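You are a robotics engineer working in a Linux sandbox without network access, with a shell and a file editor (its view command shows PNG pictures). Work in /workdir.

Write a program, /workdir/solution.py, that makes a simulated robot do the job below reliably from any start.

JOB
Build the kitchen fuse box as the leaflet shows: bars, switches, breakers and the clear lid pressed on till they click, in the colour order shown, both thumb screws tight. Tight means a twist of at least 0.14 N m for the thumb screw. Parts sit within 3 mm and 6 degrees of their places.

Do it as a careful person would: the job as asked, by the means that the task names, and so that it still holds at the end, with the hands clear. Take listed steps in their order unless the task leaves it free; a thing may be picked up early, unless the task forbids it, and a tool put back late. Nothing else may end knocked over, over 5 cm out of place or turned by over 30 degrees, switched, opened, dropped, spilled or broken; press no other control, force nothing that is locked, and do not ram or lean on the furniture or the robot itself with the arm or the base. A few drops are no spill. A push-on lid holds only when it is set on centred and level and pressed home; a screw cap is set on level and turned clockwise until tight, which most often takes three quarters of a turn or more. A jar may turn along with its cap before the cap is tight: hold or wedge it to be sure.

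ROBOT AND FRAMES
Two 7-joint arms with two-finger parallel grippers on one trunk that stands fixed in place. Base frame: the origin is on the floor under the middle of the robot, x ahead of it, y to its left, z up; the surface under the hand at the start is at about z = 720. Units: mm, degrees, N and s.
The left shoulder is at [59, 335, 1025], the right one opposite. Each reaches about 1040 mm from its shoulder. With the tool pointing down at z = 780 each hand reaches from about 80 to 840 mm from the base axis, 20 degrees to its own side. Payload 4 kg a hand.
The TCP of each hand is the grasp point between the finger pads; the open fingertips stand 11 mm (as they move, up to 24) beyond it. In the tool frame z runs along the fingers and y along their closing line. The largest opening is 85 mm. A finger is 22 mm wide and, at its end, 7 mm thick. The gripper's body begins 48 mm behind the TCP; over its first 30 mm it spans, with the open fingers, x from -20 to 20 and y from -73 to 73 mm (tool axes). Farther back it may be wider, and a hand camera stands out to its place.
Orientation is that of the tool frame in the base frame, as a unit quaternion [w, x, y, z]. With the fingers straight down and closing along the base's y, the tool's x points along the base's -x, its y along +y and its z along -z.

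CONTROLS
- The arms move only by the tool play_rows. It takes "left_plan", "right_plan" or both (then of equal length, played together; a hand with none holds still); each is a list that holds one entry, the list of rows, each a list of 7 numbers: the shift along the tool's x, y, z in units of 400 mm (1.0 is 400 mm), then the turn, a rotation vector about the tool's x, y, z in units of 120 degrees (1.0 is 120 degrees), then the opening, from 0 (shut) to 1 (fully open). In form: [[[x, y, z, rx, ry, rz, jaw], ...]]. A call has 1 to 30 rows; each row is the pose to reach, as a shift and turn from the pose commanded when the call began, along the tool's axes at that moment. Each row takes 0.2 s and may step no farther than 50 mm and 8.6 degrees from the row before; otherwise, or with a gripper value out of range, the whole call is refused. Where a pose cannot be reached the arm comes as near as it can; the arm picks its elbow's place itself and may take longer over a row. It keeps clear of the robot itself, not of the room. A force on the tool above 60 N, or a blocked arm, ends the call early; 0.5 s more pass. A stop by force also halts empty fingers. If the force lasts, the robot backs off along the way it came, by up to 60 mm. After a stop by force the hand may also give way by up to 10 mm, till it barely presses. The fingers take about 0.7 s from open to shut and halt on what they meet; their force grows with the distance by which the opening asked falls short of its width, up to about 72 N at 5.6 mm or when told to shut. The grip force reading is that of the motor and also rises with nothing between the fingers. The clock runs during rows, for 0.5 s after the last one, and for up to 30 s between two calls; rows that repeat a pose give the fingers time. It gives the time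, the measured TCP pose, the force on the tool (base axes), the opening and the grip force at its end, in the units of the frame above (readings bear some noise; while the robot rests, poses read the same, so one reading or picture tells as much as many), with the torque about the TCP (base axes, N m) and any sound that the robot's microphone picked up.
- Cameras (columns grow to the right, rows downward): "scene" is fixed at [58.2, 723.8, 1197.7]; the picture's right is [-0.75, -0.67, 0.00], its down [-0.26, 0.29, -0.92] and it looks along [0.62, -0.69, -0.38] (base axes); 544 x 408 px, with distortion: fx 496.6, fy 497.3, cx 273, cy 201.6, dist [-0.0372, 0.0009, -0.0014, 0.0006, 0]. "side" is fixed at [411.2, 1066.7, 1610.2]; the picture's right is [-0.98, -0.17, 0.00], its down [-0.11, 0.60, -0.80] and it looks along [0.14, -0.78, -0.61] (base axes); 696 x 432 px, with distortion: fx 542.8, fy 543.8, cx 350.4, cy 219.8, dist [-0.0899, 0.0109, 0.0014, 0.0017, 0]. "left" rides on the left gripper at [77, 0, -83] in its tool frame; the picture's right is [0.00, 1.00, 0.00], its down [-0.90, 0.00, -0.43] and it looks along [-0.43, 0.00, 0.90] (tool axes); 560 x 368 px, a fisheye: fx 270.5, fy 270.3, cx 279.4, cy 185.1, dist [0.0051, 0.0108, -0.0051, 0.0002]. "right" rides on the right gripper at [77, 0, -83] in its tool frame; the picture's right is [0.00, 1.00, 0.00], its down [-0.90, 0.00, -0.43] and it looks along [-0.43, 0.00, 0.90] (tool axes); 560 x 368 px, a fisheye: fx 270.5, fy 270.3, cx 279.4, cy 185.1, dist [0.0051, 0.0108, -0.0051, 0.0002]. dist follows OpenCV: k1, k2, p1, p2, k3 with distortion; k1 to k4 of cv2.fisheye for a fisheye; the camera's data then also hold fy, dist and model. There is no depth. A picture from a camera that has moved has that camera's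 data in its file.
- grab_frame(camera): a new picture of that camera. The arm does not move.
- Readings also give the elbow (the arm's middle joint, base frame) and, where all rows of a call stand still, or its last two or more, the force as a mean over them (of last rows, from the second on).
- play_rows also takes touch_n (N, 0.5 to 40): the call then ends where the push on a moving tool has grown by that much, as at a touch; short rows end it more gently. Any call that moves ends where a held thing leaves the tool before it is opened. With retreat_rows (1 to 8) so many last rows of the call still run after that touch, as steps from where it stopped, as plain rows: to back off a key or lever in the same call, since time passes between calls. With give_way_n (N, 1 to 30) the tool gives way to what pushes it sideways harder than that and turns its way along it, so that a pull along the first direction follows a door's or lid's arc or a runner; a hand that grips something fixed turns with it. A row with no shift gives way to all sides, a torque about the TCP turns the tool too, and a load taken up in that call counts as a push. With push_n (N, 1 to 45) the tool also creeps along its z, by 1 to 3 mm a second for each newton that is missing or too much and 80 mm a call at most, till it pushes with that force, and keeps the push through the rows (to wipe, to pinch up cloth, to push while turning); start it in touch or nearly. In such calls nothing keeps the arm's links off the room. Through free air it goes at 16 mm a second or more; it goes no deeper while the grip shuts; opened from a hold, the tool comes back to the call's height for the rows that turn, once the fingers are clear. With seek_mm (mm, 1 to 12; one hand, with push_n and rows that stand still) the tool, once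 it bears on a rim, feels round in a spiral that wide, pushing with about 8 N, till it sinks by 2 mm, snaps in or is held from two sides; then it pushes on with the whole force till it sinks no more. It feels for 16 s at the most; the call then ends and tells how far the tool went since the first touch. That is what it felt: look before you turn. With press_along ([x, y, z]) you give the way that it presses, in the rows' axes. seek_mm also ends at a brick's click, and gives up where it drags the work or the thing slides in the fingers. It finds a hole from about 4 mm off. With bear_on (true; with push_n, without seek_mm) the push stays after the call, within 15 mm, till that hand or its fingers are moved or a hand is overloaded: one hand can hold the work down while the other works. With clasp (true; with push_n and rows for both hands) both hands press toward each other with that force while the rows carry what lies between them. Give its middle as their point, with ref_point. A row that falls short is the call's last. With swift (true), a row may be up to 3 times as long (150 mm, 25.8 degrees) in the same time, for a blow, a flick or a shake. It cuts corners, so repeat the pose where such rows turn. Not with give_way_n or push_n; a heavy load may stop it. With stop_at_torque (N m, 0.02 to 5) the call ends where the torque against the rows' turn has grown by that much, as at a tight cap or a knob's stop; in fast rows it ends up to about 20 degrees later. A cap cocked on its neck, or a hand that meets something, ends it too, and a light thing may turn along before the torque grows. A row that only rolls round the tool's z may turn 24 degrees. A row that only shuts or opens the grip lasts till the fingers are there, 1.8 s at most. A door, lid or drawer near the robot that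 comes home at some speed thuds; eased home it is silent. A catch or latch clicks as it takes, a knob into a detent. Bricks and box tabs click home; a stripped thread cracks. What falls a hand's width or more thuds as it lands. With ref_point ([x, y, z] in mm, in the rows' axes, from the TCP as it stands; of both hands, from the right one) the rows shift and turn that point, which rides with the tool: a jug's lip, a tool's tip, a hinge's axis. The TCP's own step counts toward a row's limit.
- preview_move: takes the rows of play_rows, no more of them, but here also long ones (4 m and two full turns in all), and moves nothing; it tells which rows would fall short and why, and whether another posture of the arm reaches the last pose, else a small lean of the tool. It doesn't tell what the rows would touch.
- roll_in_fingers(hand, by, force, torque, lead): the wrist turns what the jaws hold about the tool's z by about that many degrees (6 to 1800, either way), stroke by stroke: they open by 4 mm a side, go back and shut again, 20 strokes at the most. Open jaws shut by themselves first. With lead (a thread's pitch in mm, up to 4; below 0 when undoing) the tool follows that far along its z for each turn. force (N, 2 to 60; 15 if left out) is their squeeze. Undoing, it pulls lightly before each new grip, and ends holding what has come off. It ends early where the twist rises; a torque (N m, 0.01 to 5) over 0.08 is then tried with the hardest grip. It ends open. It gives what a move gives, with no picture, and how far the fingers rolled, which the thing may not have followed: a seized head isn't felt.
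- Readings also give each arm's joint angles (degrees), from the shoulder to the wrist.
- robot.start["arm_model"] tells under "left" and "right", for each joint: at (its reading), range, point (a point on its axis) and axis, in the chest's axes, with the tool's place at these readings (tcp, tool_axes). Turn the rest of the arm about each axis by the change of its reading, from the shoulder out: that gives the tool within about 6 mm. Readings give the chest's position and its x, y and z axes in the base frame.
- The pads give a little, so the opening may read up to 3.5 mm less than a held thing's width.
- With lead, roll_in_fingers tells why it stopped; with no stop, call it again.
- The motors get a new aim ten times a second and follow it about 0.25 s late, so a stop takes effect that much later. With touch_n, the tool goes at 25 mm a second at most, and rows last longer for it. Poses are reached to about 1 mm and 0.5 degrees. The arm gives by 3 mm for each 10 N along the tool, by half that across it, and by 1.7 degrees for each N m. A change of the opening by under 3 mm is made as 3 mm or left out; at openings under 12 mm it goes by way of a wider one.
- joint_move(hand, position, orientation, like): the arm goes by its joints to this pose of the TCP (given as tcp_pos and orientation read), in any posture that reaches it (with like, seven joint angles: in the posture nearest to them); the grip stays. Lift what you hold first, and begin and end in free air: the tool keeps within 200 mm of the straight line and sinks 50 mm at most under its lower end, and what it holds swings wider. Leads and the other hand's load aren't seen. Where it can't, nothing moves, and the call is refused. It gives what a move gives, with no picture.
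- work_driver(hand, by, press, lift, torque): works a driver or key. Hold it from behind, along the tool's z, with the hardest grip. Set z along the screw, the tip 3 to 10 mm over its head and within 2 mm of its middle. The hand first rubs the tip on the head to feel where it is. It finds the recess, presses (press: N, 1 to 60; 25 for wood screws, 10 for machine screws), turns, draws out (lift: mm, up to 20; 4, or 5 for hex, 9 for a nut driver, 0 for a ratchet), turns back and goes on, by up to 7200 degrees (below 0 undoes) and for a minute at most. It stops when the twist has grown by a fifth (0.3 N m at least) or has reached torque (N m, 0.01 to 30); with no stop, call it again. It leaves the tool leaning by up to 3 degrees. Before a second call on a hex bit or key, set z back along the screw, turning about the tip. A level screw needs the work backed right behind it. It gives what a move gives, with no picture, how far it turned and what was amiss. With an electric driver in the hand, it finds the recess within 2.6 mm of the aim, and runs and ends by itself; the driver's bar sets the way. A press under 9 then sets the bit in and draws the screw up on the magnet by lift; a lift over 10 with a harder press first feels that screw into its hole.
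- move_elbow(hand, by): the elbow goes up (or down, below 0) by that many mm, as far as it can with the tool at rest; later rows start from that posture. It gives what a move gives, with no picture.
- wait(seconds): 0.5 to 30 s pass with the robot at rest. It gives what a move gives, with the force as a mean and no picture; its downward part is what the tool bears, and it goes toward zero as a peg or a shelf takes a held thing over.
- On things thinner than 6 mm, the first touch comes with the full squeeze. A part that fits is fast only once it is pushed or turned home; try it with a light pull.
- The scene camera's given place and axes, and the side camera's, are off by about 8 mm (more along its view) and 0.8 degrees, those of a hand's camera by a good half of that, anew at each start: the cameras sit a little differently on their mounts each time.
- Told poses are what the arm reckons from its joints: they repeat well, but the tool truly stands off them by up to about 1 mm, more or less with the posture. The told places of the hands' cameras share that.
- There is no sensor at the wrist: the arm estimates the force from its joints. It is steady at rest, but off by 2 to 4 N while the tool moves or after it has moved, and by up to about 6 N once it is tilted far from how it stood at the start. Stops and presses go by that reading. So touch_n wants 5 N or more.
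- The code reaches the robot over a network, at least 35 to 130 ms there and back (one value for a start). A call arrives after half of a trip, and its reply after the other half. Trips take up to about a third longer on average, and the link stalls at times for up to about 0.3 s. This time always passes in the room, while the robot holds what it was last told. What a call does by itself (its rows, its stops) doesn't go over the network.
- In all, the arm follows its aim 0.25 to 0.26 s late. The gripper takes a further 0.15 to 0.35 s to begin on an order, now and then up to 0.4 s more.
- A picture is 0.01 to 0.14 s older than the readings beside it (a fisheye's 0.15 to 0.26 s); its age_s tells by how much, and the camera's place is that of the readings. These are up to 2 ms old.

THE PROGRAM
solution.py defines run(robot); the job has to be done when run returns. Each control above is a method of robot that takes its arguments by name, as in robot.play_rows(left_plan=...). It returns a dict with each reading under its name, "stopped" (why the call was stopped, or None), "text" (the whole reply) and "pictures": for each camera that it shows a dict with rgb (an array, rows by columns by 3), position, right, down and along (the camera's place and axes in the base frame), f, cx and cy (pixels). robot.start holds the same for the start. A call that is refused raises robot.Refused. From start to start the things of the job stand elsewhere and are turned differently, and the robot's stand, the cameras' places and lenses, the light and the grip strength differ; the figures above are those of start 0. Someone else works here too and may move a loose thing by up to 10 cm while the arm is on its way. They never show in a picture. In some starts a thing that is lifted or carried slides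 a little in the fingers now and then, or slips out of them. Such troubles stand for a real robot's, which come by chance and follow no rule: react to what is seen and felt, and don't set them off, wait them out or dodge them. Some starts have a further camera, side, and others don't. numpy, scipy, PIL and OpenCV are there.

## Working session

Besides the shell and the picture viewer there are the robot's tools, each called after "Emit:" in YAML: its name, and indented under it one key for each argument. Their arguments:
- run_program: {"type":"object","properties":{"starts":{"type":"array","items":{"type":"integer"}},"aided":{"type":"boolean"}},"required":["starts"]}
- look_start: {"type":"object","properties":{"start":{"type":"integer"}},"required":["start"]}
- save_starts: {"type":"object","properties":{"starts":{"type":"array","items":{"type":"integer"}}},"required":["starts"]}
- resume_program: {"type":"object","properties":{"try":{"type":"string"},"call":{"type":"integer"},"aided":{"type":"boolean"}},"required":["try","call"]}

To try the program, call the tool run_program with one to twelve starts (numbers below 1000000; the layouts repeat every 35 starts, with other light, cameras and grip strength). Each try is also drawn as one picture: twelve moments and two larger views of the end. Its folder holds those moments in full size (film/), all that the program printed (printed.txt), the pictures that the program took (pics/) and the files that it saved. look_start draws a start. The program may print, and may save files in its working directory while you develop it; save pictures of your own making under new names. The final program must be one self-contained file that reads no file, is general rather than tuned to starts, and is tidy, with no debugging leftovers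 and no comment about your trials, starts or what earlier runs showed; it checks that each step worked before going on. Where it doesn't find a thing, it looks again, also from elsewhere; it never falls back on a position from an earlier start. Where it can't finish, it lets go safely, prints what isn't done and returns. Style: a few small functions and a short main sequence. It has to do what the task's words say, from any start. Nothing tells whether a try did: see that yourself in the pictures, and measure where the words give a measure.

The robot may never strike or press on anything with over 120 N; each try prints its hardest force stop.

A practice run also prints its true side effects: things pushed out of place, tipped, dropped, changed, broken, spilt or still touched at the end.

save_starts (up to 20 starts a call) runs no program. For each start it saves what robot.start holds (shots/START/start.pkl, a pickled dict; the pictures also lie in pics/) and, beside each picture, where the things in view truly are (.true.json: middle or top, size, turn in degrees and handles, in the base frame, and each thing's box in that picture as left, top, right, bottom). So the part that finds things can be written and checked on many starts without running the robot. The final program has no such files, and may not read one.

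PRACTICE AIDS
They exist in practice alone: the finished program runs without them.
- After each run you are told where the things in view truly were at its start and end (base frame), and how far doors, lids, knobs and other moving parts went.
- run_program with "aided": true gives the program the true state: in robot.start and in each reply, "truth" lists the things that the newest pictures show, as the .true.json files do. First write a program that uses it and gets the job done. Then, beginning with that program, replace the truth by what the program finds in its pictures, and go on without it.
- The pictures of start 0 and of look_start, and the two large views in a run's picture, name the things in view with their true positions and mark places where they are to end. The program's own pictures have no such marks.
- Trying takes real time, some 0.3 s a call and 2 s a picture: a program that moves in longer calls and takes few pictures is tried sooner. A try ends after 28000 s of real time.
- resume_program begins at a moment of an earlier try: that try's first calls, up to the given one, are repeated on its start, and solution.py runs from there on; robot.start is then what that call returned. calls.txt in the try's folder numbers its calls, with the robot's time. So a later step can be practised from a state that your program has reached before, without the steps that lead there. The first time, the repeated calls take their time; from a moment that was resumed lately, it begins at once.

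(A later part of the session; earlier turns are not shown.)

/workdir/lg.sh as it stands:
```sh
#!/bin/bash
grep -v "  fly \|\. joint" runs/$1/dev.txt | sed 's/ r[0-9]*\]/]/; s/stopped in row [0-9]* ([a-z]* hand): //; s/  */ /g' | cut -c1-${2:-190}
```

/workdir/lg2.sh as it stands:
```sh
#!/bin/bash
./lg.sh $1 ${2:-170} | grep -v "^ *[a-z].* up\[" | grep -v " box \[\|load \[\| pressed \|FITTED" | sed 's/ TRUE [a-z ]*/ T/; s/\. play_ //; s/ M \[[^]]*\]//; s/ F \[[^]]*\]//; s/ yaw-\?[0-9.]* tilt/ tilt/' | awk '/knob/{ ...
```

```bash
cd /workdir && ./lg2.sh 023_start74 | cut -c1-220 | tail -60; wc -l src/*.py; cat tail.py
```

```text
[107 t187] search thumb screw [821.1 43.8 732.3] up[ 0.9 -0.4 -0.1] yaw-163
[128 t253] found [821.3 43.8 731.4] up[ 0.8 -0.6 -0. ] yaw-160 0.53 T[-229.3 -13.8 11.6] tilt0
[128 t253] HOP thumb screw [821.3 43.8 731.4] up[ 0.8 -0.6 -0. ] yaw-160 left w21 lean 23>21 cost 6.1 to [576. 192. 741.9] up [ 0.9 -0.5 0. ]
[131 t266] sight thumb screw [-0.5 0.5 -0. 0. 0. 0.2] [0.55, 0.55] T[-228.8 -14.3 11.6] tilt0
[143 t286] lower short 1.2
[145 t288] HOP cover [707.4 291.6 748.5] up[ 0. -0. 1.] yaw90 left w12 lean 30>30 cost 5.6 to [707.4 9.4 789. ] up [0. 0. 1.]
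[149 t293] sight cover [ 0.9 0.8 0.9 -0.1 -0.1 0. ] [0.47, 0.47] T[-1.2 0.6 -0.5] tilt0
[153 t300] [753.2 311.6 813.2] the held thing left the tool
[153 t300] Trouble: the cover has slipped out of the fingers
[153 t300] search cover [707.8 292.2 779.4] up[ 0. -0. 1.] yaw90
[179 t347] found [712.3 291.8 748.5] up[ 0. -0. 1.] yaw90 0.50 T[-0.3 1.2 0.5] tilt0
[179 t347] HOP cover [712.3 291.8 748.5] up[ 0. -0. 1.] yaw90 left w12 lean 30>30 cost 5.7 to [707.4 9.4 789. ] up [0. 0. 1.]
[182 t353] Trouble: the cover is not where it was
[182 t353] search cover [712.3 291.8 748.5] up[ 0. -0. 1.] yaw90
[196 t378] found [731.4 317.7 748.7] up[-0.1 -0. 1. ] yaw90 0.54 T[-0.4 1.3 -0.7] tilt5
[196 t378] Traceback (most recent call last):
 File "solution.py", line 1828, in run
 try: _run(R)
 ~~~~^^^
 File "solution.py", line 1724, in run
 if not fit_part(robot, bench, part):
 ~~~~~~~~^^^^^^^^^^^^^^^^^^^^
 File "solution.py", line 1824, in fit_part
 while left>0 and not p.fitted: left-=1 if attempt(robot,advance,b,p) else 4
 ~~~~~~~^^^^^^^^^^^^^^^^^^^
 File "solution.py", line 1705, in attempt
 step(*arguments)
 ~~~~^^^^^^^^^^^^
 File "solution.py", line 1763, in g
 c=before(*a,**k) if before else None; r=f(*a,**k)
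 ~^^^^^^^^
 File "solution.py", line 1695, in advance
 mover, hop = next_hop(bench, part)
 ~~~~~~~~^^^^^^^^^^^^^
 File "solution.py", line 1763, in g
 c=before(*a,**k) if before else None; r=f(*a,**k)
 ~^^^^^^^^
 File "solution.py", line 1673, in next_hop
 if hop := hop_aside(bench.room(part, margins=TIGHT), part, part.middle):
 ~~~~~~~~~^^^^^^^^^^^^^^^^^^^^^^^^^^^^^^^^^^^^^^^^^^^^^^^^^^^^
 File "solution.py", line 1126, in hop_aside
 grips = part.grips if room.reaches(part) else list(room.pinches(part))
 ~~~~^^^^^^^^^^^^^^^^^^^^
 File "solution.py", line 1064, in pinches
 totals = self.costs(part.pose @ tools[own], width, 10).min(0) + costs[own]
 ~~~~~~~~~~^^^^^^^^^^^^^^^^^^^^^^^^^^^^^^^^^^^
 File "solution.py", line 1034, in costs
 for points, (least, ample) in zip(hand_points(width), self.margins):
 ~~~~~~~~~~~^^^^^^^
 File "solution.py", line 969, in hand_points
 return np.r_[skin(pads, 5.6, 2), skin(blocks[2:4], 8, 2)], np.array(kept)
 ~~~~^^^^^^^^^^^^^^
 File "solution.py", line 951, in skin
 grid = np.array(list(itertools.product(*(np.linspace(-1, 1, int(2 * half / step) + 2) for half in block.half))))
 ~~~~~~~~~~~~~~~~~^^^^^^^^^^^^^^^^^^^^^^^^^^^^^^^^^^^^^^^^^^^^^^^^^^^^^^^^^^^^^^^^^^^^^^^^
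 File "solution.py", line 951, in <genexpr>
 grid = np.array(list(itertools.product(*(np.linspace(-1, 1, int(2 * half / step) + 2) for half in block.half))))
 ~~~^^^^^^^^^^^^^^^^^
ValueError: cannot convert float NaN to integer

  181 src/a_geom.py
   96 src/b_parts.py
  172 src/c_view.py
   59 src/d_kin.py
   92 src/e_arm.py
  334 src/f_bench.py
  193 src/h_plan.py
   86 src/i_kit.py
  212 src/j_world.py
  228 src/k_skills.py
   77 src/l_main.py
 1730 total


# ================= development tail (never part of the final program)
import pickle, time, os, traceback
np.set_printoptions(precision=1, suppress=True, linewidth=220)
OPT = {}
#OPTS
class Logged:
    def __init__(s, robot):
        s.robot=robot; s.start=robot.start; s.Refused=robot.Refused; s.log=[]; s.n=0; s.t=0; s.pics=0; s.truth={}
    def __getattr__(s, name):
        f=getattr(s.robot,name)
        def call(**kw):
            s.n+=1; r=f(**kw); s.t=r.get('t',s.t); s.last=r
            for t in r.get('truth',()) if name=='grab_frame' else (): pass
            s.log.append((s.n,name,kw,{k:v for k,v in r.items() if k!='pictures'}))
            e=' | '.join(l for l in r['text'].split('\n') if l.strip() and not l.startswith(('t:','left_','right_','chest','left joints allow','right joints allow','taken','stops so far')))
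            if name!='grab_frame':
                side='left' if 'left_plan' in kw or kw.get('hand')=='left' else 'right'
                if e or name=='joint_move' or 'push_n' in kw or 'stop_at_torque' in kw:
                    say('   .',name[:5],' '.join(f'{k[:5]}{v}' for k,v in kw.items() if k in('push_n','touch_n','swift'))+(f" w{r[side+'_grip_width']} g{r[side+'_grasp_force']} j7 {r[side+'_joint angles'][6]}" if 'stop_at_torque' in kw else ''),np.array(r[side+'_tcp_pos']),'F',np.array(r[side+'_force']),'M',r[side+'_ft_torque'],e.split('; the commanded')[0].replace('the force on the tool changed by as much as was asked','touch')[:170])
            else: s.pics+=1
            return r
        return call
LOG=[]; DATA=[]; R=None; T0=time.time()
def say(*a):
    line=f'[{R.n} t{R.t:.0f} r{time.time()-T0:.0f}] '+' '.join(map(str,a)); LOG.append(line)
    with open('dev.txt','a') as f: f.write(line+'\n')
def vdat(v): return dict(n=getattr(v,'n',None),error=v.mount.error.copy(),white=v.mount.white.copy(),opening=v.opening,told=v.told)
def wrap(owner,name,before=None,after=None):
    f=owner[name] if isinstance(owner,dict) else getattr(owner,name)
    def g(*a,**k):
        c=before(*a,**k) if before else None; r=f(*a,**k)
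        if after: after(c,r,*a,**k)
        return r
    if isinstance(owner,dict): owner[name]=g
    else: setattr(owner,name,g)
G=globals(); lean=lambda T:round(float(np.degrees(np.arccos(np.clip(-T[2,2],-1,1)))))
def pz(p): return 'None' if p.pose is None else f'{p.middle} up{p.pose[2,:3]} yaw{np.degrees(np.arctan2(p.pose[1,1],p.pose[0,1])):.0f}'
def true_of(p):
    ts=[t for t in R.last.get('truth',()) if 'centre' in t]
    if not ts or p.pose is None: return ''
    t=min(ts,key=lambda t:norm(np.array(t['centre'])-p.middle)); return f"TRUE {t['name']} {np.array(t['centre'])-p.middle} yaw{t.get('yaw')} tilt{t.get('tilt')}"
def snap(b): return dict(parts=[(p.pose,p.sure,False,p.fitted,p.tumbled,p.handled,p.last) for p in b.parts],box=b.base.pose,scenery=[(t.name,[(x.mid,x.half) for x in t.shape.blocks],t.pose) for t in b.scenery],arms=[dict(error=a.mount.error,white=a.mount.white,bias=a.bias,held=a.held,grip=a.grip,jaw=a.jaw,load=b.parts.index(a.load) if a.load else None) for a in b.arms])
def restore(b,s):
    for p,(pose,p.sure,_,p.fitted,p.tumbled,p.handled,p.last) in zip(b.parts,s['parts']):
        if pose is not None: p.place(pose)
    b.mat.place(s['box']); b.base.place(s['box'])
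    b.scenery=[Thing(n,LEAFLET if n=='leaflet' else Shape([Block('',*zip(m-h,m+h)) for m,h in bl],0),pose) for n,bl,pose in s['scenery']]
    for a,d in zip(b.arms,s['arms']):
        a.mount.error,a.mount.white,a.held,a.grip,a.jaw=d['error'],d['white'],d['held'],d['grip'],d['jaw']; a.load=None if d['load'] is None else b.parts[d['load']]
LASTFIT=[]
wrap(G,'fit',after=lambda c,r,*a,**k:LASTFIT.append(r[1]))
def _look(c,r,a): r.n=R.n; DATA.append(('look',R.n,a.side,vdat(r),R.last.get('truth')))
wrap(Arm,'look',after=_look)
def _adv(b,p): DATA.append(('state',R.n,b.parts.index(p),snap(b))); pickle.dump((R.log,DATA),open('log.pkl','wb'))
wrap(G,'advance',before=_adv,after=lambda c,r,b,p:p.fitted and say('FITTED',p.name))
wrap(G,'next_hop',after=lambda c,r,b,p:say('HOP',r[0].name,pz(r[0]),r[1].arm.side,f'w{r[1].grip.width:.0f} lean {lean(r[1].start@r[1].grasp)}>{lean(r[1].target@r[1].grasp)} cost {r[1].cost:.1f} to',middle_of(r[0].shape,r[1].target)[:3,3],'up',r[1].target[2,:3]))
wrap(G,'calibrate',after=lambda c,r,v,b:say('calibrated',untwist(r[0]),round(r[1],2),[(untwist(m.error),m.white) for m in {x.mount for x in v}]))
wrap(G,'find_box',after=lambda c,r,v:say('box',untwist(r[0]),round(r[1],2)))
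wrap(Bench,'take_stock',after=lambda c,r,b,v:say('stock',r,[(t.name,t.middle) for t in b.scenery],''.join(f"\n      {p.name} {pz(p)} {getattr(p,'mark',0):.2f}" for p in b.loose())))
wrap(Bench,'search',before=lambda b,p:(say('search',p.name,pz(p)),DATA.append(('search',R.n,b.parts.index(p),snap(b)))),after=lambda c,r,b,p:say('  found',pz(p),f"{getattr(p,'mark',0):.2f}",true_of(p)))
def _s0(b,p,v,g,s=ON_THE_BENCH,l=0): DATA.append(('sight',v.n,b.parts.index(p),snap(b),g,s)); return middle_of(p.shape,g[0])
wrap(Bench,'sight',before=_s0,after=lambda c,r,b,p,v,g,*s:say('  sight',p.name,apart(middle_of(p.shape,p.pose),c),np.round(r,2).tolist(),true_of(p)))
def _b0(b,v,*h): LASTFIT.clear(); DATA.append(('box',v.n,snap(b))); return b.base.pose
wrap(Bench,'box_in',before=_b0,after=lambda c,r,b,v,*h:say('  box',np.round(apart(r,c),2).tolist(),np.round(LASTFIT,2).tolist()))
def _l0(a): LASTFIT.clear(); return a.held
def _l1(c,r,a):
    DATA.append(('load',r.n,a.load.name,c,a.held,a.grip)); p=Thing('',a.load.shape,r.tool@a.held); m=shift(a.load.shape.centre)
    say('  load',apart(a.held@m,c@m),f'{LASTFIT[0]:.2f} w{a.width} g{r.tool[2,:3]*-1}',true_of(p))
wrap(G,'look_at_load',before=_l0,after=_l1)
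wrap(G,'lower',after=lambda c,r,a,*x,**k:r>1 and say('  lower short',round(r,1)))
wrap(G,'feel_in',after=lambda c,r,a,tool,rel:(say('  in at',apart(a.pose,tool),'release',round(rel,1)),setattr(a,'aimed',tool)))
wrap(G,'press_home',after=lambda c,r,a:say('  pressed',apart(a.pose,a.aimed),a.snapped))
wrap(G,'tell_way_up',after=lambda c,r,b,p:(say('  way up',pz(p),true_of(p)),DATA.append(('wayup',R.n,p.pose))))
wrap(G,'check',after=lambda c,r,b,a,p:say('  check',np.round(p.offset(b.base.pose@p.seat),1)))
wrap(G,'fly',after=lambda c,r,a,*x:OPT.get('fly') and say('  fly',a.side,a.pose[:3,3],a.joints.round()))
_print=print
def print(*a): _print(*a); say(*a)
_run=run
def run(robot):
    global R
    R=Logged(robot)
    if 'resume' in OPT:
        log,data=pickle.load(open(f"/workdir/runs/{OPT['resume'][0]}/log.pkl",'rb')); first=pickle.load(open(f"/workdir/runs/{OPT['resume'][0]}/start.pkl",'rb'))
        now=dict(first); now.update({k:v for k,v in robot.wait(seconds=.5).items() if k!='pictures'}); now['pictures']={k:robot.grab_frame(camera=k)['pictures'][k] for k in('left','right')}; R.start=now
        state=[d for d in data if d[0]=='state' and d[1]==OPT['resume'][1]][-1][3]; Bench.survey=lambda b:restore(b,state)
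    pickle.dump({k:v for k,v in R.start.items() if k!='pictures'},open('start.pkl','wb'))
    fp=G['fit_part']
    def fit_part(robot,b,p):
        if b.parts.index(p) not in OPT.get('only',range(19)): return True
        if 'patience' not in OPT: return fp(robot,b,p)
        left=OPT['patience']*4+8
        while left>0 and not p.fitted: left-=1 if attempt(robot,advance,b,p) else 4
        if not p.fitted: say('GIVING UP',p.name)
        return p.fitted or OPT.get('go_on')
    G['fit_part']=fit_part
    try: _run(R)
    except Exception: print(traceback.format_exc())
    finally: pickle.dump((R.log,DATA),open('log.pkl','wb')); _print('calls',R.n,'pics',R.pics,'t',R.t,'real',round(time.time()-T0),'cpu',round(time.process_time()))
```

```bash
cd /workdir && cat src/a_geom.py src/b_parts.py
```

```text
"""Builds the kitchen fuse box from its kit, finding every part with the two hand cameras."""
import collections
import functools
import itertools

import cv2
import numpy as np
from scipy.linalg import block_diag
from scipy.spatial.transform import Rotation

# ---------------------------------------------------------------- poses (4 x 4, mm and degrees)

X, Y, Z = np.eye(3)
SAME, BOTH = np.eye(4), (1, -1)
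CORNERS = np.array(list(itertools.product(BOTH, repeat=3)))


def turn(axis, degrees):
    """Pose that turns about an axis through the origin."""
    return twist(np.r_[0, 0, 0, np.asarray(axis, float) * degrees])


def shift(*xyz):
    pose = np.eye(4)
    pose[:3, 3] = np.ravel(xyz)
    return pose


def twist(steps):
    """Poses from shifts and rotation vectors, six numbers each."""
    steps = np.asarray(steps, float)
    poses = np.broadcast_to(np.eye(4), steps.shape[:-1] + (4, 4)).copy()
    poses[..., :3, :3] = Rotation.from_rotvec(steps[..., 3:], degrees=True).as_matrix()
    poses[..., :3, 3] = steps[..., :3]
    return poses


def untwist(pose):
    return np.concatenate([pose[..., :3, 3], Rotation.from_matrix(pose[..., :3, :3]).as_rotvec(degrees=True)], -1)


def nudge(pose, steps):
    """The pose shifted along, and turned on the spot about, the base axes."""
    moves = twist(steps)
    out = moves @ pose
    out[..., :3, 3] = pose[..., :3, 3] + moves[..., :3, 3]
    return out


def apart(pose, other):
    """The step that nudges the other pose on to this one."""
    step = untwist(pose @ inv(other))
    step[..., :3] = pose[..., :3, 3] - other[..., :3, 3]
    return step


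def carry(pose, points):
    return points @ np.swapaxes(pose[..., :3, :3], -1, -2) + pose[..., None, :3, 3]


def unit(vectors):
    return vectors / (norm(vectors)[..., None] + 1e-9)


def norm(vectors):
    return np.sqrt((vectors * vectors).sum(-1))


inv = np.linalg.inv


# ---------------------------------------------------------------- shapes

class Block:
    """A coloured cuboid, or the upright cylinder within it."""

    def __init__(self, colour, x, y, z, round_=False):
        spans = np.array([(-s / 2, s / 2) if np.isscalar(s) else sorted(s) for s in (x, y, z)], float)
        self.colour, self.round = colour, round_
        self.mid, self.half = spans.mean(1), (spans[:, 1] - spans[:, 0]) / 2

    def shifted(self, offset):
        return Block(self.colour, *np.c_[self.mid + offset - self.half, self.mid + offset + self.half], self.round)

    def holds(self, points):
        reach = np.abs(points - self.mid) / self.half
        return (reach.max(-1) < 1) & ((norm(reach[..., :2]) < 1) | (not self.round))

    def ring(self, count):
        angles = np.arange(count) * 2 * np.pi / count
        return np.c_[np.cos(angles), np.sin(angles), 0 * angles]

    def edges(self, step):
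        """Points on the edges, each with the normals of the two faces that meet there."""
        if self.round:
            radius, ring = self.half[0], self.ring(24)
            for out, up in itertools.product(self.ring(max(8, int(6.3 * radius / step))), (Z, -Z)):
                yield self.mid + out * radius + up * self.half, up, out
            for a, b in zip(ring, np.roll(ring, 1, 0)):
                for along in spread(self.half[2], step):
                    yield self.mid + unit(a + b) * radius + along * Z, a, b
            return
        for axis, a, b in ((X, Y, Z), (Y, Z, X), (Z, X, Y)):
            for s, t, along in itertools.product((1, -1), (1, -1), spread(self.half @ axis, step)):
                yield self.mid + (s * a + t * b) * self.half + along * axis, s * a, t * b

    def faces(self, step):
        """Points on the faces, with their normals."""
        for axis, a, b in ((X, Y, Z), (Y, Z, X), (Z, X, Y))[2 * self.round:]:
            for s, u, v in itertools.product((1, -1), spread(self.half @ a, step), spread(self.half @ b, step)):
                if not self.round or np.hypot(u, v) < self.half[0]:
                    yield self.mid + s * axis * self.half + u * a + v * b, s * axis
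        if self.round:
            for out, up in itertools.product(self.ring(max(6, int(6.3 * self.half[0] / step))), spread(self.half[2], step)):
                yield self.mid + out * self.half[0] + up * Z, out


def spread(half, step):
    """Evenly spread places along a stretch; none on one that is very short."""
    count = max(1, round(2 * half / step)) if half > 0.6 else 0
    return ((np.arange(count) + 0.5) / max(count, 1) * 2 - 1) * half


def disc(colour, x, y, radius, z):
    return Block(colour, (x - radius, x + radius), (y - radius, y + radius), z, True)


class Shape:
    """A union of blocks, with points along the edges and over the faces that show."""

    def __init__(self, blocks, step=4.0):
        self.blocks, self.step = blocks, step
        self.mids, self.halves = np.array([b.mid for b in blocks]), np.array([b.half for b in blocks])
        self.cores = self.halves * [(0.8, 0.8, 1) if b.round else (1, 1, 1) for b in blocks]
        self.low, self.high = (self.mids - self.halves).min(0), (self.mids + self.halves).max(0)
        self.centre = (self.low + self.high) / 2
        self.corners = (self.mids[:, None] + self.halves[:, None] * CORNERS).reshape(-1, 3)
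        if not step:
            return
        edges, faces = [], []
        for index, block in enumerate(blocks):
            at, a, b = np.array(list(block.edges(step))).transpose(1, 0, 2)
            over_a, over_b, beyond = (self.colour_at(at + 0.05 * d, block) for d in (a - b, b - a, a + b))
            thin = (block.half[2] < 0.6) & (a[:, 2] + b[:, 2] < 0)
            shows = (over_a != block.colour) & (over_b != block.colour) & ((over_a == '') | (over_b == '')) & ~thin
            edges.append(np.c_[at, a, b, np.full(len(at), index)][shows])
            at, out = np.array(list(block.faces(step * 1.3))).transpose(1, 0, 2)
            faces.append(np.c_[at, out, np.full(len(at), index)][self.colour_at(at + 0.05 * out, block) == ''])
        edges, faces = np.vstack(edges), np.vstack(faces)
        self.edge, self.edge_a, self.edge_b, self.edge_block = edges[:, :3], edges[:, 3:6], edges[:, 6:9], edges[:, 9].astype(int)
        self.edge_along = unit(np.cross(self.edge_a, self.edge_b))
        self.edge_group = 3 * self.edge_block + np.abs(self.edge_along).argmax(1)
        self.face, self.face_out, self.face_block = faces[:, :3], faces[:, 3:6], faces[:, 6].astype(int)
        colours = np.array([b.colour for b in blocks])
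        self.edge_colour, self.face_colour = colours[self.edge_block], colours[self.face_block]
        self.pieces = {c: Shape([b for b in blocks if b.colour == c], 0) for c in dict.fromkeys(colours)}

    def colour_at(self, points, skip):
        colours = np.full(len(points), '', object)
        for block in self.blocks:
            if block is not skip:
                colours[block.holds(points)] = block.colour
        return colours

    def hides(self, pose, eye, points):
        """Which of the points the shape hides from the eye."""
        origin = (eye - pose[:3, 3]) @ pose[:3, :3]
        slopes = 1 / ((points - eye) @ pose[:3, :3] + 1e-9)
        hidden = crosses(slopes, self.centre[None] - origin, (self.high - self.low)[None] / 2)
        if hidden.any():
            thick = self.cores.min(1) > 0.3
            hidden[hidden] = crosses(slopes[hidden], self.mids[thick] - origin, self.cores[thick] - 0.15)
        return hidden


def crosses(slopes, mids, halves):
    """Which sight lines from the origin pass through any of the cuboids."""
    enter, leave = 0.0, 0.998
    for slope, mid, half in zip(slopes.T[..., None], mids.T, halves.T):
        enter, leave = np.maximum(enter, mid * slope - half * np.abs(slope)), np.minimum(leave, mid * slope + half * np.abs(slope))
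    return (enter < leave).any(-1)


# ---------------------------------------------------------------- the kit
# Every shape has its origin under its middle and lies as it does in the finished box:
# x towards the back wall, y along the rail, z up.

PITCH, SLOT_PITCH, POST = 18.6, 55, np.array([64, 105])
MAT_THICKNESS = 12


def frame(colour, x, y, inner, wall, z):
    """Four walls round an opening."""
    long, wide = inner[0] / 2, inner[1] / 2
    return ([Block(colour, (x + s * long, x + s * (long + wall)), (y - wide - wall, y + wide + wall), z) for s in BOTH]
            + [Block(colour, (x - long, x + long), (y + s * wide, y + s * (wide + wall)), z) for s in BOTH])


def base_shape():
    cuts = np.sort(np.r_[-125, 125, [k * SLOT_PITCH + s * 13.3 for k in (-1, 0, 1) for s in BOTH]])
    blocks = [Block('white', 170, 250, (0, 3)), Block('white', (-85, -82), 250, (3, 40)), Block('white', (82, 85), 250, (3, 14)),
              *(Block('white', (82, 85), span, (14, 40)) for span in cuts.reshape(4, 2)), Block('steel', 35, 11 * PITCH, (3, 10.5)),
              *frame('blue', 56, 42, (15, 57), 2.8, (3, 9.8)), *frame('green', 56, -42, (15, 57), 2.8, (3, 9.8))]
    for s in BOTH:
        end = 1.5 * PITCH + s * 80.6
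        blocks += [Block('white', 164, (s * 122, s * 125), (3, 40)), Block('grey', 39.6, (s * 102.3, s * 108.2), (3, 29.8)),
                   disc('white', *s * POST, 6.6, (3, 41)), disc('brass', *s * POST, 6.6, (41, 55.8)),
                   Block('orange', (-62.3, -43.7), (end, end + s * 2.7), (3, 12))]
        for t in BOTH:
            blocks += [Block('white', (t * 75, t * 81), (s * 115, s * 121), (3, 52)),
                       Block('orange', (t * 6.6 - 53, t * 9.3 - 53), (end - s * 5.6, end), (3, 12))]
    return Shape(blocks, 5)


@functools.cache
def module_shape(colour, ways):
    """A switch or breaker; the grey one is the blank."""
    body, width = 'grey' if colour == 'grey' else 'white', 18 * ways - 0.2
    blocks = [Block(body, 82, width, (4.6, 49)), Block(body, 45, width, (49, 67)),
              *(Block(body, (s * 18, s * 41), width, (0, 4.6)) for s in BOTH)]
    if colour != 'grey':
        blocks += [Block(colour, (-15.8, -8.4), width - 5.4, (67, 76.5)), Block(colour, (2, 21.2), width - 2.6, (67, 67.1)),
                   *(disc('mark', s * 32, 18 * k - 9 * (ways - 1), 3.4, (49, 49.1)) for s in BOTH for k in range(ways))]
    return Shape(blocks)


def bar_shape(colour):
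    return Shape([Block(colour, 14, 56, (0, 20)), Block('metal', 10, 51.6, (20, 27))], 3)


def cover_shape():
    return Shape([*(Block('white', (s * 23.5, s * 85), 250, (16, 18.8)) for s in BOTH),
                  *(Block('white', 47, (s * 102.8, s * 125), (16, 18.8)) for s in BOTH), *frame('white', 0, 0, (164, 244), 3, (0, 16)),
                  Block('grey', (40.5, 52.5), 109, (18.8, 33)), Block('yellow', (-70, -56), (-20, 80), (18.8, 18.9)),
                  *(disc('mark', *s * POST, 2.5, (18.8, 18.9)) for s in BOTH)], 7)


def mat_shape():
    """The mat with its jig and holders, in the frame of the box."""
    blocks = [Block('mat', (-185, 100), 828, (-MAT_THICKNESS, 0))]
    for s in BOTH:
        blocks += [Block('wood', (s * 86, s * 95), 176, (0, 8)), Block('wood', 118, (s * 126, s * 135), (0, 8)),
                   *frame('wood', -154, s * 30 - 115, (6, 6), 8, (0, 12))]
    return Shape(blocks + [wall for y in (-28, 36, 100) for wall in frame('wood', -167, y, (11, 34), 4.2, (0, 6))], 0)


@functools.cache
def hand_shape(opening):
    """The gripper's pads, links and body in the tool frame."""
    gap, tip = opening / 2, fingertip(opening)
    swing = np.radians(46 * (1 - opening / 85))
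    inner = (13.2, -77.5), (gap + 6.7, tip - 44.5)
    outer = (30.6 + 31.5 * np.cos(swing), -86 + 31.5 * np.sin(swing)), (gap + 24.7, tip - 51)
    blocks = [Block('dark', 22, (s * gap, s * (gap + 7)), (tip - 37.5, tip)) for s in BOTH]
    blocks += [Block('dark', 22, (s * (gap + 7), s * (gap + 12)), (tip - 38, tip - 16)) for s in BOTH]
    for s in BOTH:
        blocks.append(Block('dark', 28, (s * (gap + 2), s * (gap + 31)), (tip - 56, tip - 38)))
        for link, width in ((inner, 39), (outer, 28)):
            blocks += [Block('dark', width, (s * (y - 7), s * (y + 7)), (z - 7, z + 7)) for y, z in np.linspace(*link, 6)]
    return Shape(blocks + [Block('dark', 62, 86, (-95, -66))], 0)


def fingertip(opening):
    """How far the fingertips stand beyond the TCP."""
    return np.sqrt(57.5 ** 2 - (opening / 2 - 5.7) ** 2) - 33


MAT = mat_shape()
LEAFLET = Shape([Block('white', (0, 2), 424, (0, 300))], 14)
SURROUNDINGS = Shape([Block('', 900, (s * 700, s * 999), 500) for s in BOTH], 0)
BASE = base_shape()
COVER = cover_shape()
LID = Shape([Block('clear', 53, 212, (0, 28))], 6)
SCREW = Shape([disc('dark', 0, 0, 9.9, (17, 30)), disc('steel', 0, 0, 5, (14.5, 17)), disc('steel', 0, 0, 2.5, (0, 14.5))], 2.5)
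GROMMET = Shape([*(Block('dark', (s * 2, s * 5), 31.8, (0, 28.8)) for s in BOTH), Block('dark', 4, 25.6, (3, 28.8))], 3)
BUSBAR = Shape([Block('orange', 12, 160, (0, 21.6)),
                *(Block('orange', (6, 26), (y - 2.5, y + 2.5), (0, 1.4)) for y in (np.arange(8) - 3.5) * PITCH)], 5)
```

```bash
cd /workdir && cat src/c_view.py src/d_kin.py src/e_arm.py
```

```text
# ---------------------------------------------------------------- pictures and model fits

FREE, LEVEL = (10, 10, 10, 10, 10, 10), (10, 10, 10, 0.05, 0.05, 10)
WOBBLE, STEADY = np.repeat([0.4, 0.1], 3), np.repeat([0.02, 0.005], 3)
TONES = np.array([[1, 0, 1 / 3], [-1, -1, 1 / 3], [0, 1, 1 / 3]])
CAMERA = shift(77, 0, -83) @ turn(Y, -25.5) @ turn(Z, 90)


class Mount:
    """The correction from a hand camera's told place to its true one, and the colour that it shows for white."""

    def __init__(self):
        self.error, self.white = SAME, np.array([142, 136, 127])


class View:
    """One picture of a hand camera."""

    def __init__(self, picture, mount, opening):
        self.rgb, self.mount, self.opening = picture['rgb'].astype(np.float32), mount, opening
        self.focal, self.centre = np.array([picture['f'], picture['fy']]), np.array([picture['cx'], picture['cy']])
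        self.dist, self.told = np.array(picture['dist']), camera_pose(picture)
        self.tool = self.told @ inv(CAMERA)

    @property
    def pose(self):
        return self.told @ self.mount.error

    @property
    def hand(self):
        return hand_shape(round(self.opening)), self.tool

    def project(self, points):
        pose = self.pose
        local = (points - pose[:3, 3]) @ pose[:3, :3]
        off_axis = np.hypot(local[..., 0], local[..., 1]) + 1e-6
        angle = np.arctan2(off_axis, local[..., 2])
        scale = angle * np.polyval([*self.dist[::-1], 1], angle * angle) / off_axis
        return local[..., :2] * scale[..., None] * self.focal + self.centre

    def tones(self, points):
        """Red against green, blue against green and lightness, as logarithms, where the points fall."""
        return np.log((sample(self.rgb, self.project(points)) + 4) / (self.mount.white + 4)) @ TONES

    def inside(self, pixels, margin=3):
        size = np.array(self.rgb.shape[1::-1])
        return (pixels > margin).all(-1) & (pixels < size - margin).all(-1) & (norm(pixels - self.centre) < 285 - margin)


def camera_pose(picture):
    pose = shift(picture['position'])
    pose[:3, :3] = Rotation.from_matrix(np.array([picture[k] for k in ('right', 'down', 'along')]).T).as_matrix()
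    return pose


def sample(image, pixels):
    """Values of an image between its pixels."""
    flat = np.zeros((pixels.size // 2000 + 1, 1000, 2), np.float32)
    flat.ravel()[:pixels.size] = pixels.ravel()
    values = cv2.remap(image, flat, None, cv2.INTER_LINEAR, borderMode=cv2.BORDER_REPLICATE)
    return values.reshape((-1,) + image.shape[2:])[:pixels.size // 2].reshape(pixels.shape[:-1] + image.shape[2:])


def unhidden(view, points, keep, things):
    """Those of the kept points that are in the picture and behind none of the things."""
    keep = np.flatnonzero(keep)
    keep = keep[view.inside(view.project(points[keep]))]
    for shape, pose in [*things, view.hand]:
        keep = keep[~shape.hides(pose, view.pose[:3, 3], points[keep])]
    return keep


def seen_edges(view, shape, pose, others):
    """Indices of the shape's edge points that the view shows."""
    points = carry(pose, shape.edge)
    sight = unit((view.pose[:3, 3] - points) @ pose[:3, :3])
    a, b = (sight * shape.edge_a).sum(1), (sight * shape.edge_b).sum(1)
    smooth = (shape.edge_a * shape.edge_b).sum(1) > 0.5
    return unhidden(view, points, np.where(smooth, a * b < 0, np.maximum(a, b) > 0), [(shape, pose), *others])


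def trace(view, points, along, reach):
    """For points on model edges: pixels across to the picture's edge, its strength, and pixels per mm of shift."""
    pixels = view.project(points)
    slopes = np.stack([view.project(points + 0.1 * axis) - pixels for axis in (X, Y, Z)], -1) * 10
    tangent = unit((slopes @ along[..., None])[..., 0])
    normal = tangent[:, ::-1] * (1, -1)
    offsets = np.arange(-np.ceil(1.6 * reach) - 1.5, np.ceil(1.6 * reach) + 1.6, 0.5)
    line = pixels[:, None] + offsets[:, None] * normal[:, None]
    profile = sum(sample(view.rgb, line + k * tangent[:, None]) for k in (-1.5, 0, 1.5)) / 3
    contrast = norm(profile[:, 2:] - profile[:, :-2]) / np.sqrt(profile[:, 1:-1].mean(-1) / 120 + 0.1)
    offsets, before, here, after = offsets[2:-2], contrast[:, :-2], contrast[:, 1:-1], contrast[:, 2:]
    merit = np.sqrt(here) * ((here >= before) & (here >= after)) * np.exp(-0.5 * (offsets / reach) ** 2)
    if reach < 1.5:
        across, lengthwise = (d @ pixels.T - (d * pixels).sum(1)[:, None] for d in (normal, tangent))
        rival = (np.abs(lengthwise) < 4) & (np.abs(tangent @ tangent.T) > 0.9) & (np.abs(across) > 0.7)
        for side in BOTH:
            merit *= side * offsets <= np.where(rival & (side * across > 0), side * across / 2, 99).min(1)[:, None]
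    best = np.arange(len(points)), merit.argmax(1)
    fine = (before - after)[best] / (2 * (before + after - 2 * here)[best] - 1e-6)
    strength = here[best] * (merit[best] > 0)
    return offsets[best[1]] + 0.5 * fine.clip(-1, 1), strength ** 2 / (strength ** 2 + 100), (normal[:, None] @ slopes)[:, 0]


def edge_marks(view, shape, poses, others=()):
    """For poses near the first: how sharply the picture shows the shape's edges, its outline above all, as a logarithm."""
    seen = seen_edges(view, shape, poses[0], others)
    points, sight = carry(poses, shape.edge[seen]), carry(inv(poses[0]), view.pose[None, :3, 3]) - shape.edge[seen]
    pixels = view.project(points)
    across = unit(view.project(points + shape.edge_along[seen] @ poses[0, :3, :3].T) - pixels)[..., ::-1] * (0.8, -0.8)
    one, other = sample(view.rgb, pixels + across), sample(view.rgb, pixels - across)
    contrast = norm(one - other) / np.sqrt((one + other).mean(-1) / 240 + 0.1)
    inner = (sight * shape.edge_a[seen]).sum(1) * (sight * shape.edge_b[seen]).sum(1) > 0
    groups = 2 * shape.edge_group[seen] + inner
    groups = np.unique(groups)[:, None] == groups
    sizes, floors = groups.sum(1), np.where(groups @ inner, 0.6, 0.1)
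    return np.log(contrast / (contrast + 15) @ groups.T / sizes + floors) @ np.sqrt(sizes) / np.sqrt(sizes).sum().clip(1)


def leverage(slopes, points, pivot):
    """Pixels that each point moves for a small twist in the pivot's frame."""
    return np.c_[slopes @ pivot[:3, :3], np.radians(np.cross(points - pivot[:3, 3], slopes)) @ pivot[:3, :3]]


def twisted(pose, pivot, step):
    return pivot @ twist(step) @ inv(pivot) @ pose


def strict_mean(shares, weights):
    """A mean that counts a share near zero heavily."""
    return float(np.exp(np.average(np.log(np.maximum(shares, 0) + 0.08), weights=weights + 1e-9)) - 0.08)


def fit(shape, guess, views, others=(), slack=FREE, pivot=None, reaches=(3, 2, 1.2, 0.8), wobble=WOBBLE, remount=0.0):
    """Lays the shape's edges on those in the pictures; returns its pose and the share of its edges that were met.

    slack is the guess's uncertainty in the pivot's frame and wobble that of each camera place.
    With remount, the error that all pictures of one camera share is put into its mount.
    """
    pivot, count = guess if pivot is None else pivot, len(views)
    same = np.array([[a.mount is b.mount for a in views] for b in views], float)
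    doubt = np.kron(same, np.diag(remount * np.repeat([25, 0.25], 3))) + np.kron(np.eye(count), np.diag(wobble ** 2))
    prior = block_diag(np.diag(1 / np.square(slack)), inv(doubt))
    steps, seen = np.zeros((count + 1, 6)), [None] * count
    for stage, reach in enumerate(reaches):
        pose, rows, gaps, strengths, groups = twisted(guess, pivot, steps[0]), [], [], [], []
        for k, view in enumerate(views):
            place = twisted(pose, view.pose, -steps[k + 1])
            if stage % 2 == 0:
                seen[k] = seen_edges(view, shape, place, others)
            if len(seen[k]) > 3:
                points = carry(place, shape.edge[seen[k]])
                gap, strength, slopes = trace(view, points, shape.edge_along[seen[k]] @ place[:3, :3].T, reach)
                row = np.zeros((len(points), count + 1, 6))
                row[:, 0], row[:, k + 1] = leverage(slopes, points, pivot), -leverage(slopes, points, view.pose)
                rows.append(row.reshape(len(points), -1)), gaps.append(gap), strengths.append(strength)
                groups.append(shape.edge_group[seen[k]])
        if not rows:
            return guess, 0.0
        rows, gaps, strengths = np.vstack(rows), np.concatenate(gaps), np.concatenate(strengths)
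        step = np.zeros(steps.size)
        for _ in range(4):
            weighted = rows.T * strengths / (1 + (2 * (gaps - rows @ step) / reach) ** 2) / reach
            step = np.linalg.solve(weighted @ rows + prior, weighted @ gaps - prior @ steps.ravel())
        steps += step.reshape(-1, 6)
    for mount in {view.mount for view in views} if remount else ():
        mount.error = mount.error @ twist(steps[1:][[view.mount is mount for view in views]].mean(0))
    groups, met = np.concatenate(groups), strengths * np.exp(-((gaps - rows @ step) / 0.8) ** 2)
    sizes = np.bincount(groups)
    return twisted(guess, pivot, steps[0]), strict_mean(np.bincount(groups, met) / sizes.clip(1), np.sqrt(sizes))


# ---------------------------------------------------------------- arm kinematics

UPPER_ARM, FOREARM, HAND = 420.8, 314.6, 309.5
LONGEST_SPAN = 731
SWIVELS = np.radians([0, 20, -20, 40, -40, 60, -60])[:, None]


def ball_angles(r):
    """The turns about z, y and z again that make up these rotations."""
    return np.stack([np.arctan2(r[..., 1, 2], r[..., 0, 2]), np.arccos(r[..., 2, 2].clip(-1, 1)), np.arctan2(r[..., 2, 1], -r[..., 2, 0])], -1)


class Kinematics:
    """Shoulder, elbow and wrist as ball, hinge and ball: close enough to choose a posture."""

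    def __init__(self, start, side):
        model = start['arm_model'][side]
        chest = shift(start['chest position'])
        chest[:3, :3] = np.array(start['chest axes']).T
        points = carry(chest, np.array(model['point']))
        self.shoulder = np.r_[points[0, :2], points[1, 2]]
        self.signs = np.array([-1, 1, 1, 1, 1, 1, 1] if side == 'left' else [1, 1, -1, 1, -1, 1, -1])
        self.limits = np.array(model['range']).T
        self.heading, self.flange = chest[:3, :3], np.eye(3)
        self.flange = self.orientation(np.array(model['at'])).T @ self.heading @ np.array(model['tool_axes']).T

    def orientation(self, joints):
        angles = joints * self.signs
        upper, bend, wrist = (Rotation.from_euler('ZYZ', part, degrees=True).as_matrix()
                              for part in (angles[..., :3], angles[..., 3:4] * Y, angles[..., 4:]))
        return self.heading @ upper @ bend @ wrist @ self.flange

    def line(self, tools):
        """From the shoulder to the wrist."""
        return tools[..., :3, 3] - HAND * tools[..., :3, 2] - self.shoulder

    def within_reach(self, tools):
        """The poses, drawn in towards the shoulder where they are too far out."""
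        line, tools = self.line(tools), tools.copy()
        tools[..., :3, 3] -= unit(line) * np.maximum(norm(line) - LONGEST_SPAN, 0)[..., None]
        return tools

    def postures(self, tools):
        """Joint angles for tool poses, with the elbow in several places, and how awkward each set is."""
        line = self.line(tools)[..., None, :]
        span, out = norm(line).clip(0, LONGEST_SPAN)[..., None], unit(line)
        level = unit(np.cross(Z, out))
        hinge = np.cos(SWIVELS) * level + np.sin(SWIVELS) * np.cross(out, level)
        along = (span ** 2 + UPPER_ARM ** 2 - FOREARM ** 2) / (2 * span)
        elbow = along * out + np.sqrt((UPPER_ARM ** 2 - along ** 2).clip(0)) * np.cross(out, hinge)
        upper, fore = (np.stack([np.cross(hinge, link), hinge, link], -1) for link in (unit(elbow), unit(span * out - elbow)))
        bend = np.arccos((upper[..., 2] * fore[..., 2]).sum(-1, keepdims=True))
        wrist = np.swapaxes(fore, -1, -2) @ tools[..., None, :3, :3] @ self.flange.T
        joints = np.degrees(np.concatenate([ball_angles(self.heading.T @ upper), bend, ball_angles(wrist)], -1)) * self.signs
        spare = np.delete(np.minimum(joints - self.limits[0], self.limits[1] - joints), 3, -1).min(-1)
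        cramped = (1 - spare / 35).clip(0) ** 2 + (1 - np.abs(joints[..., 5]) / 35).clip(0) ** 2
        return joints, 1.5 * SWIVELS.T[0] ** 2 + 6 * cramped + 100 * (spare < 5)


# ---------------------------------------------------------------- one arm

FULL_OPENING = 85
DOWN = turn(X, 180)


class Trouble(Exception):
    """A step did not go as planned."""


class Arm:
    """An arm with its gripper and its camera.

    load is the part in its fingers, held that part's pose in the tool frame and grip its width;
    snapped tells whether that part has been heard to snap in, and not to pop out since.
    """

    def __init__(self, robot, side):
        self.robot, self.side, self.kinematics = robot, side, Kinematics(robot.start, side)
        self.parking = shift(self.kinematics.shoulder * (1, 1.35, 1) + 360 * X) @ turn(Y, -10) @ DOWN
        self.bias, self.mount, self.load, self.held, self.grip, self.snapped = np.zeros(3), Mount(), None, SAME, 0, False
        self.note(robot.start)
        self.jaw = min(self.width, FULL_OPENING)
        self.view(robot.start)

    def note(self, reply):
        """Takes in the readings of a reply."""
        position, quaternion, self.joints, self.width, self.force, self.squeeze = (
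            np.array(reply[f'{self.side}_{name}']) for name in ('tcp_pos', 'orientation', 'joint angles', 'grip_width', 'force', 'grasp_force'))
        self.pose = shift(position - self.bias)
        self.pose[:3, :3] = Rotation.from_quat(np.roll(quaternion, -1)).as_matrix()
        self.text, self.stopped = reply['text'], reply.get('stopped') or ''
        self.snapped = (self.snapped or 'snap' in self.text or 'click' in self.text) and 'pop' not in self.text
        if self.load and self.width < self.grip / 2:
            self.unload().lose('has slipped out of the fingers')

    def unload(self):
        """Takes the load to be no longer held, and to be where the fingers left it."""
        part, self.load = self.load, None
        part.place(self.pose @ self.held)
        return part

    def move(self, *goals, jaw=None, step=40, still=0, **options):
        """Goes straight from goal to goal, then rests for so many rows; tells whether it got there unhindered."""
        self.jaw = self.jaw if jaw is None else min(jaw, FULL_OPENING)
        path = [self.pose]
        for goal in goals:
            way = apart(goal, path[-1])
            count = int(max(norm(way[:3]) / step, norm(way[3:]) / (24 if options.get('swift') else 8))) + 1
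            path += list(nudge(path[-1], way * np.arange(1, count + 1)[:, None] / count))
        path = np.array(path[1:] + path[-1:] * still)
        while len(path):
            rows = untwist(inv(self.pose) @ path[:30]) / np.repeat([400, 120], 3)
            rows = np.c_[rows, np.full(len(rows), self.jaw / FULL_OPENING)]
            self.note(self.robot.play_rows(**{f'{self.side}_plan': [rows.tolist()]}, **options))
            if 'left the tool' in self.stopped:
                path = path[norm(apart(path[:30], self.pose)).argmin():]
            elif self.stopped or 'out of reach' in self.text:
                return False
            else:
                path = path[30:]
        return True

    def posture(self, goal, *later):
        """Joint angles for a pose, with the elbow where it also suits the later poses."""
        joints, awkward = self.kinematics.postures(np.array([goal, *later]))
        wraps = np.abs(np.diff(joints, axis=0)).max((0, 2), initial=0) > 180
        return joints[0, (awkward.max(0) + 50 * wraps + np.abs(joints[0] - self.joints).max(1) / 100).argmin()]

    def swing(self, goal, posture):
        """Goes by the joints through free air."""
        quaternion = np.roll(Rotation.from_matrix(goal[:3, :3]).as_quat(), 1)
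        self.note(self.robot.joint_move(hand=self.side, position=(goal[:3, 3] + self.bias).tolist(),
                                        orientation=quaternion.tolist(), like=posture.tolist()))

    def column(self, tool, *heights, along_pads=False):
        """Poses from one height over a tool pose to another, drawn in where they would be out of reach."""
        way = unit(Z - along_pads * tool[2, 1] * tool[:3, 1])
        count = int(abs(heights[1] - heights[0]) / 39) + 2
        return self.kinematics.within_reach(np.array([shift(way * height) @ tool for height in np.linspace(*heights, count)]))

    def view(self, reply):
        """The reply's picture; its camera place shows by how much the position readings are off."""
        view = View(reply['pictures'][self.side], self.mount, float(self.width))
        self.bias = self.bias + self.pose[:3, 3] - view.tool[:3, 3]
        self.pose[:3, 3] = view.tool[:3, 3]
        return view

    def look(self):
        return self.view(self.robot.grab_frame(camera=self.side))
```

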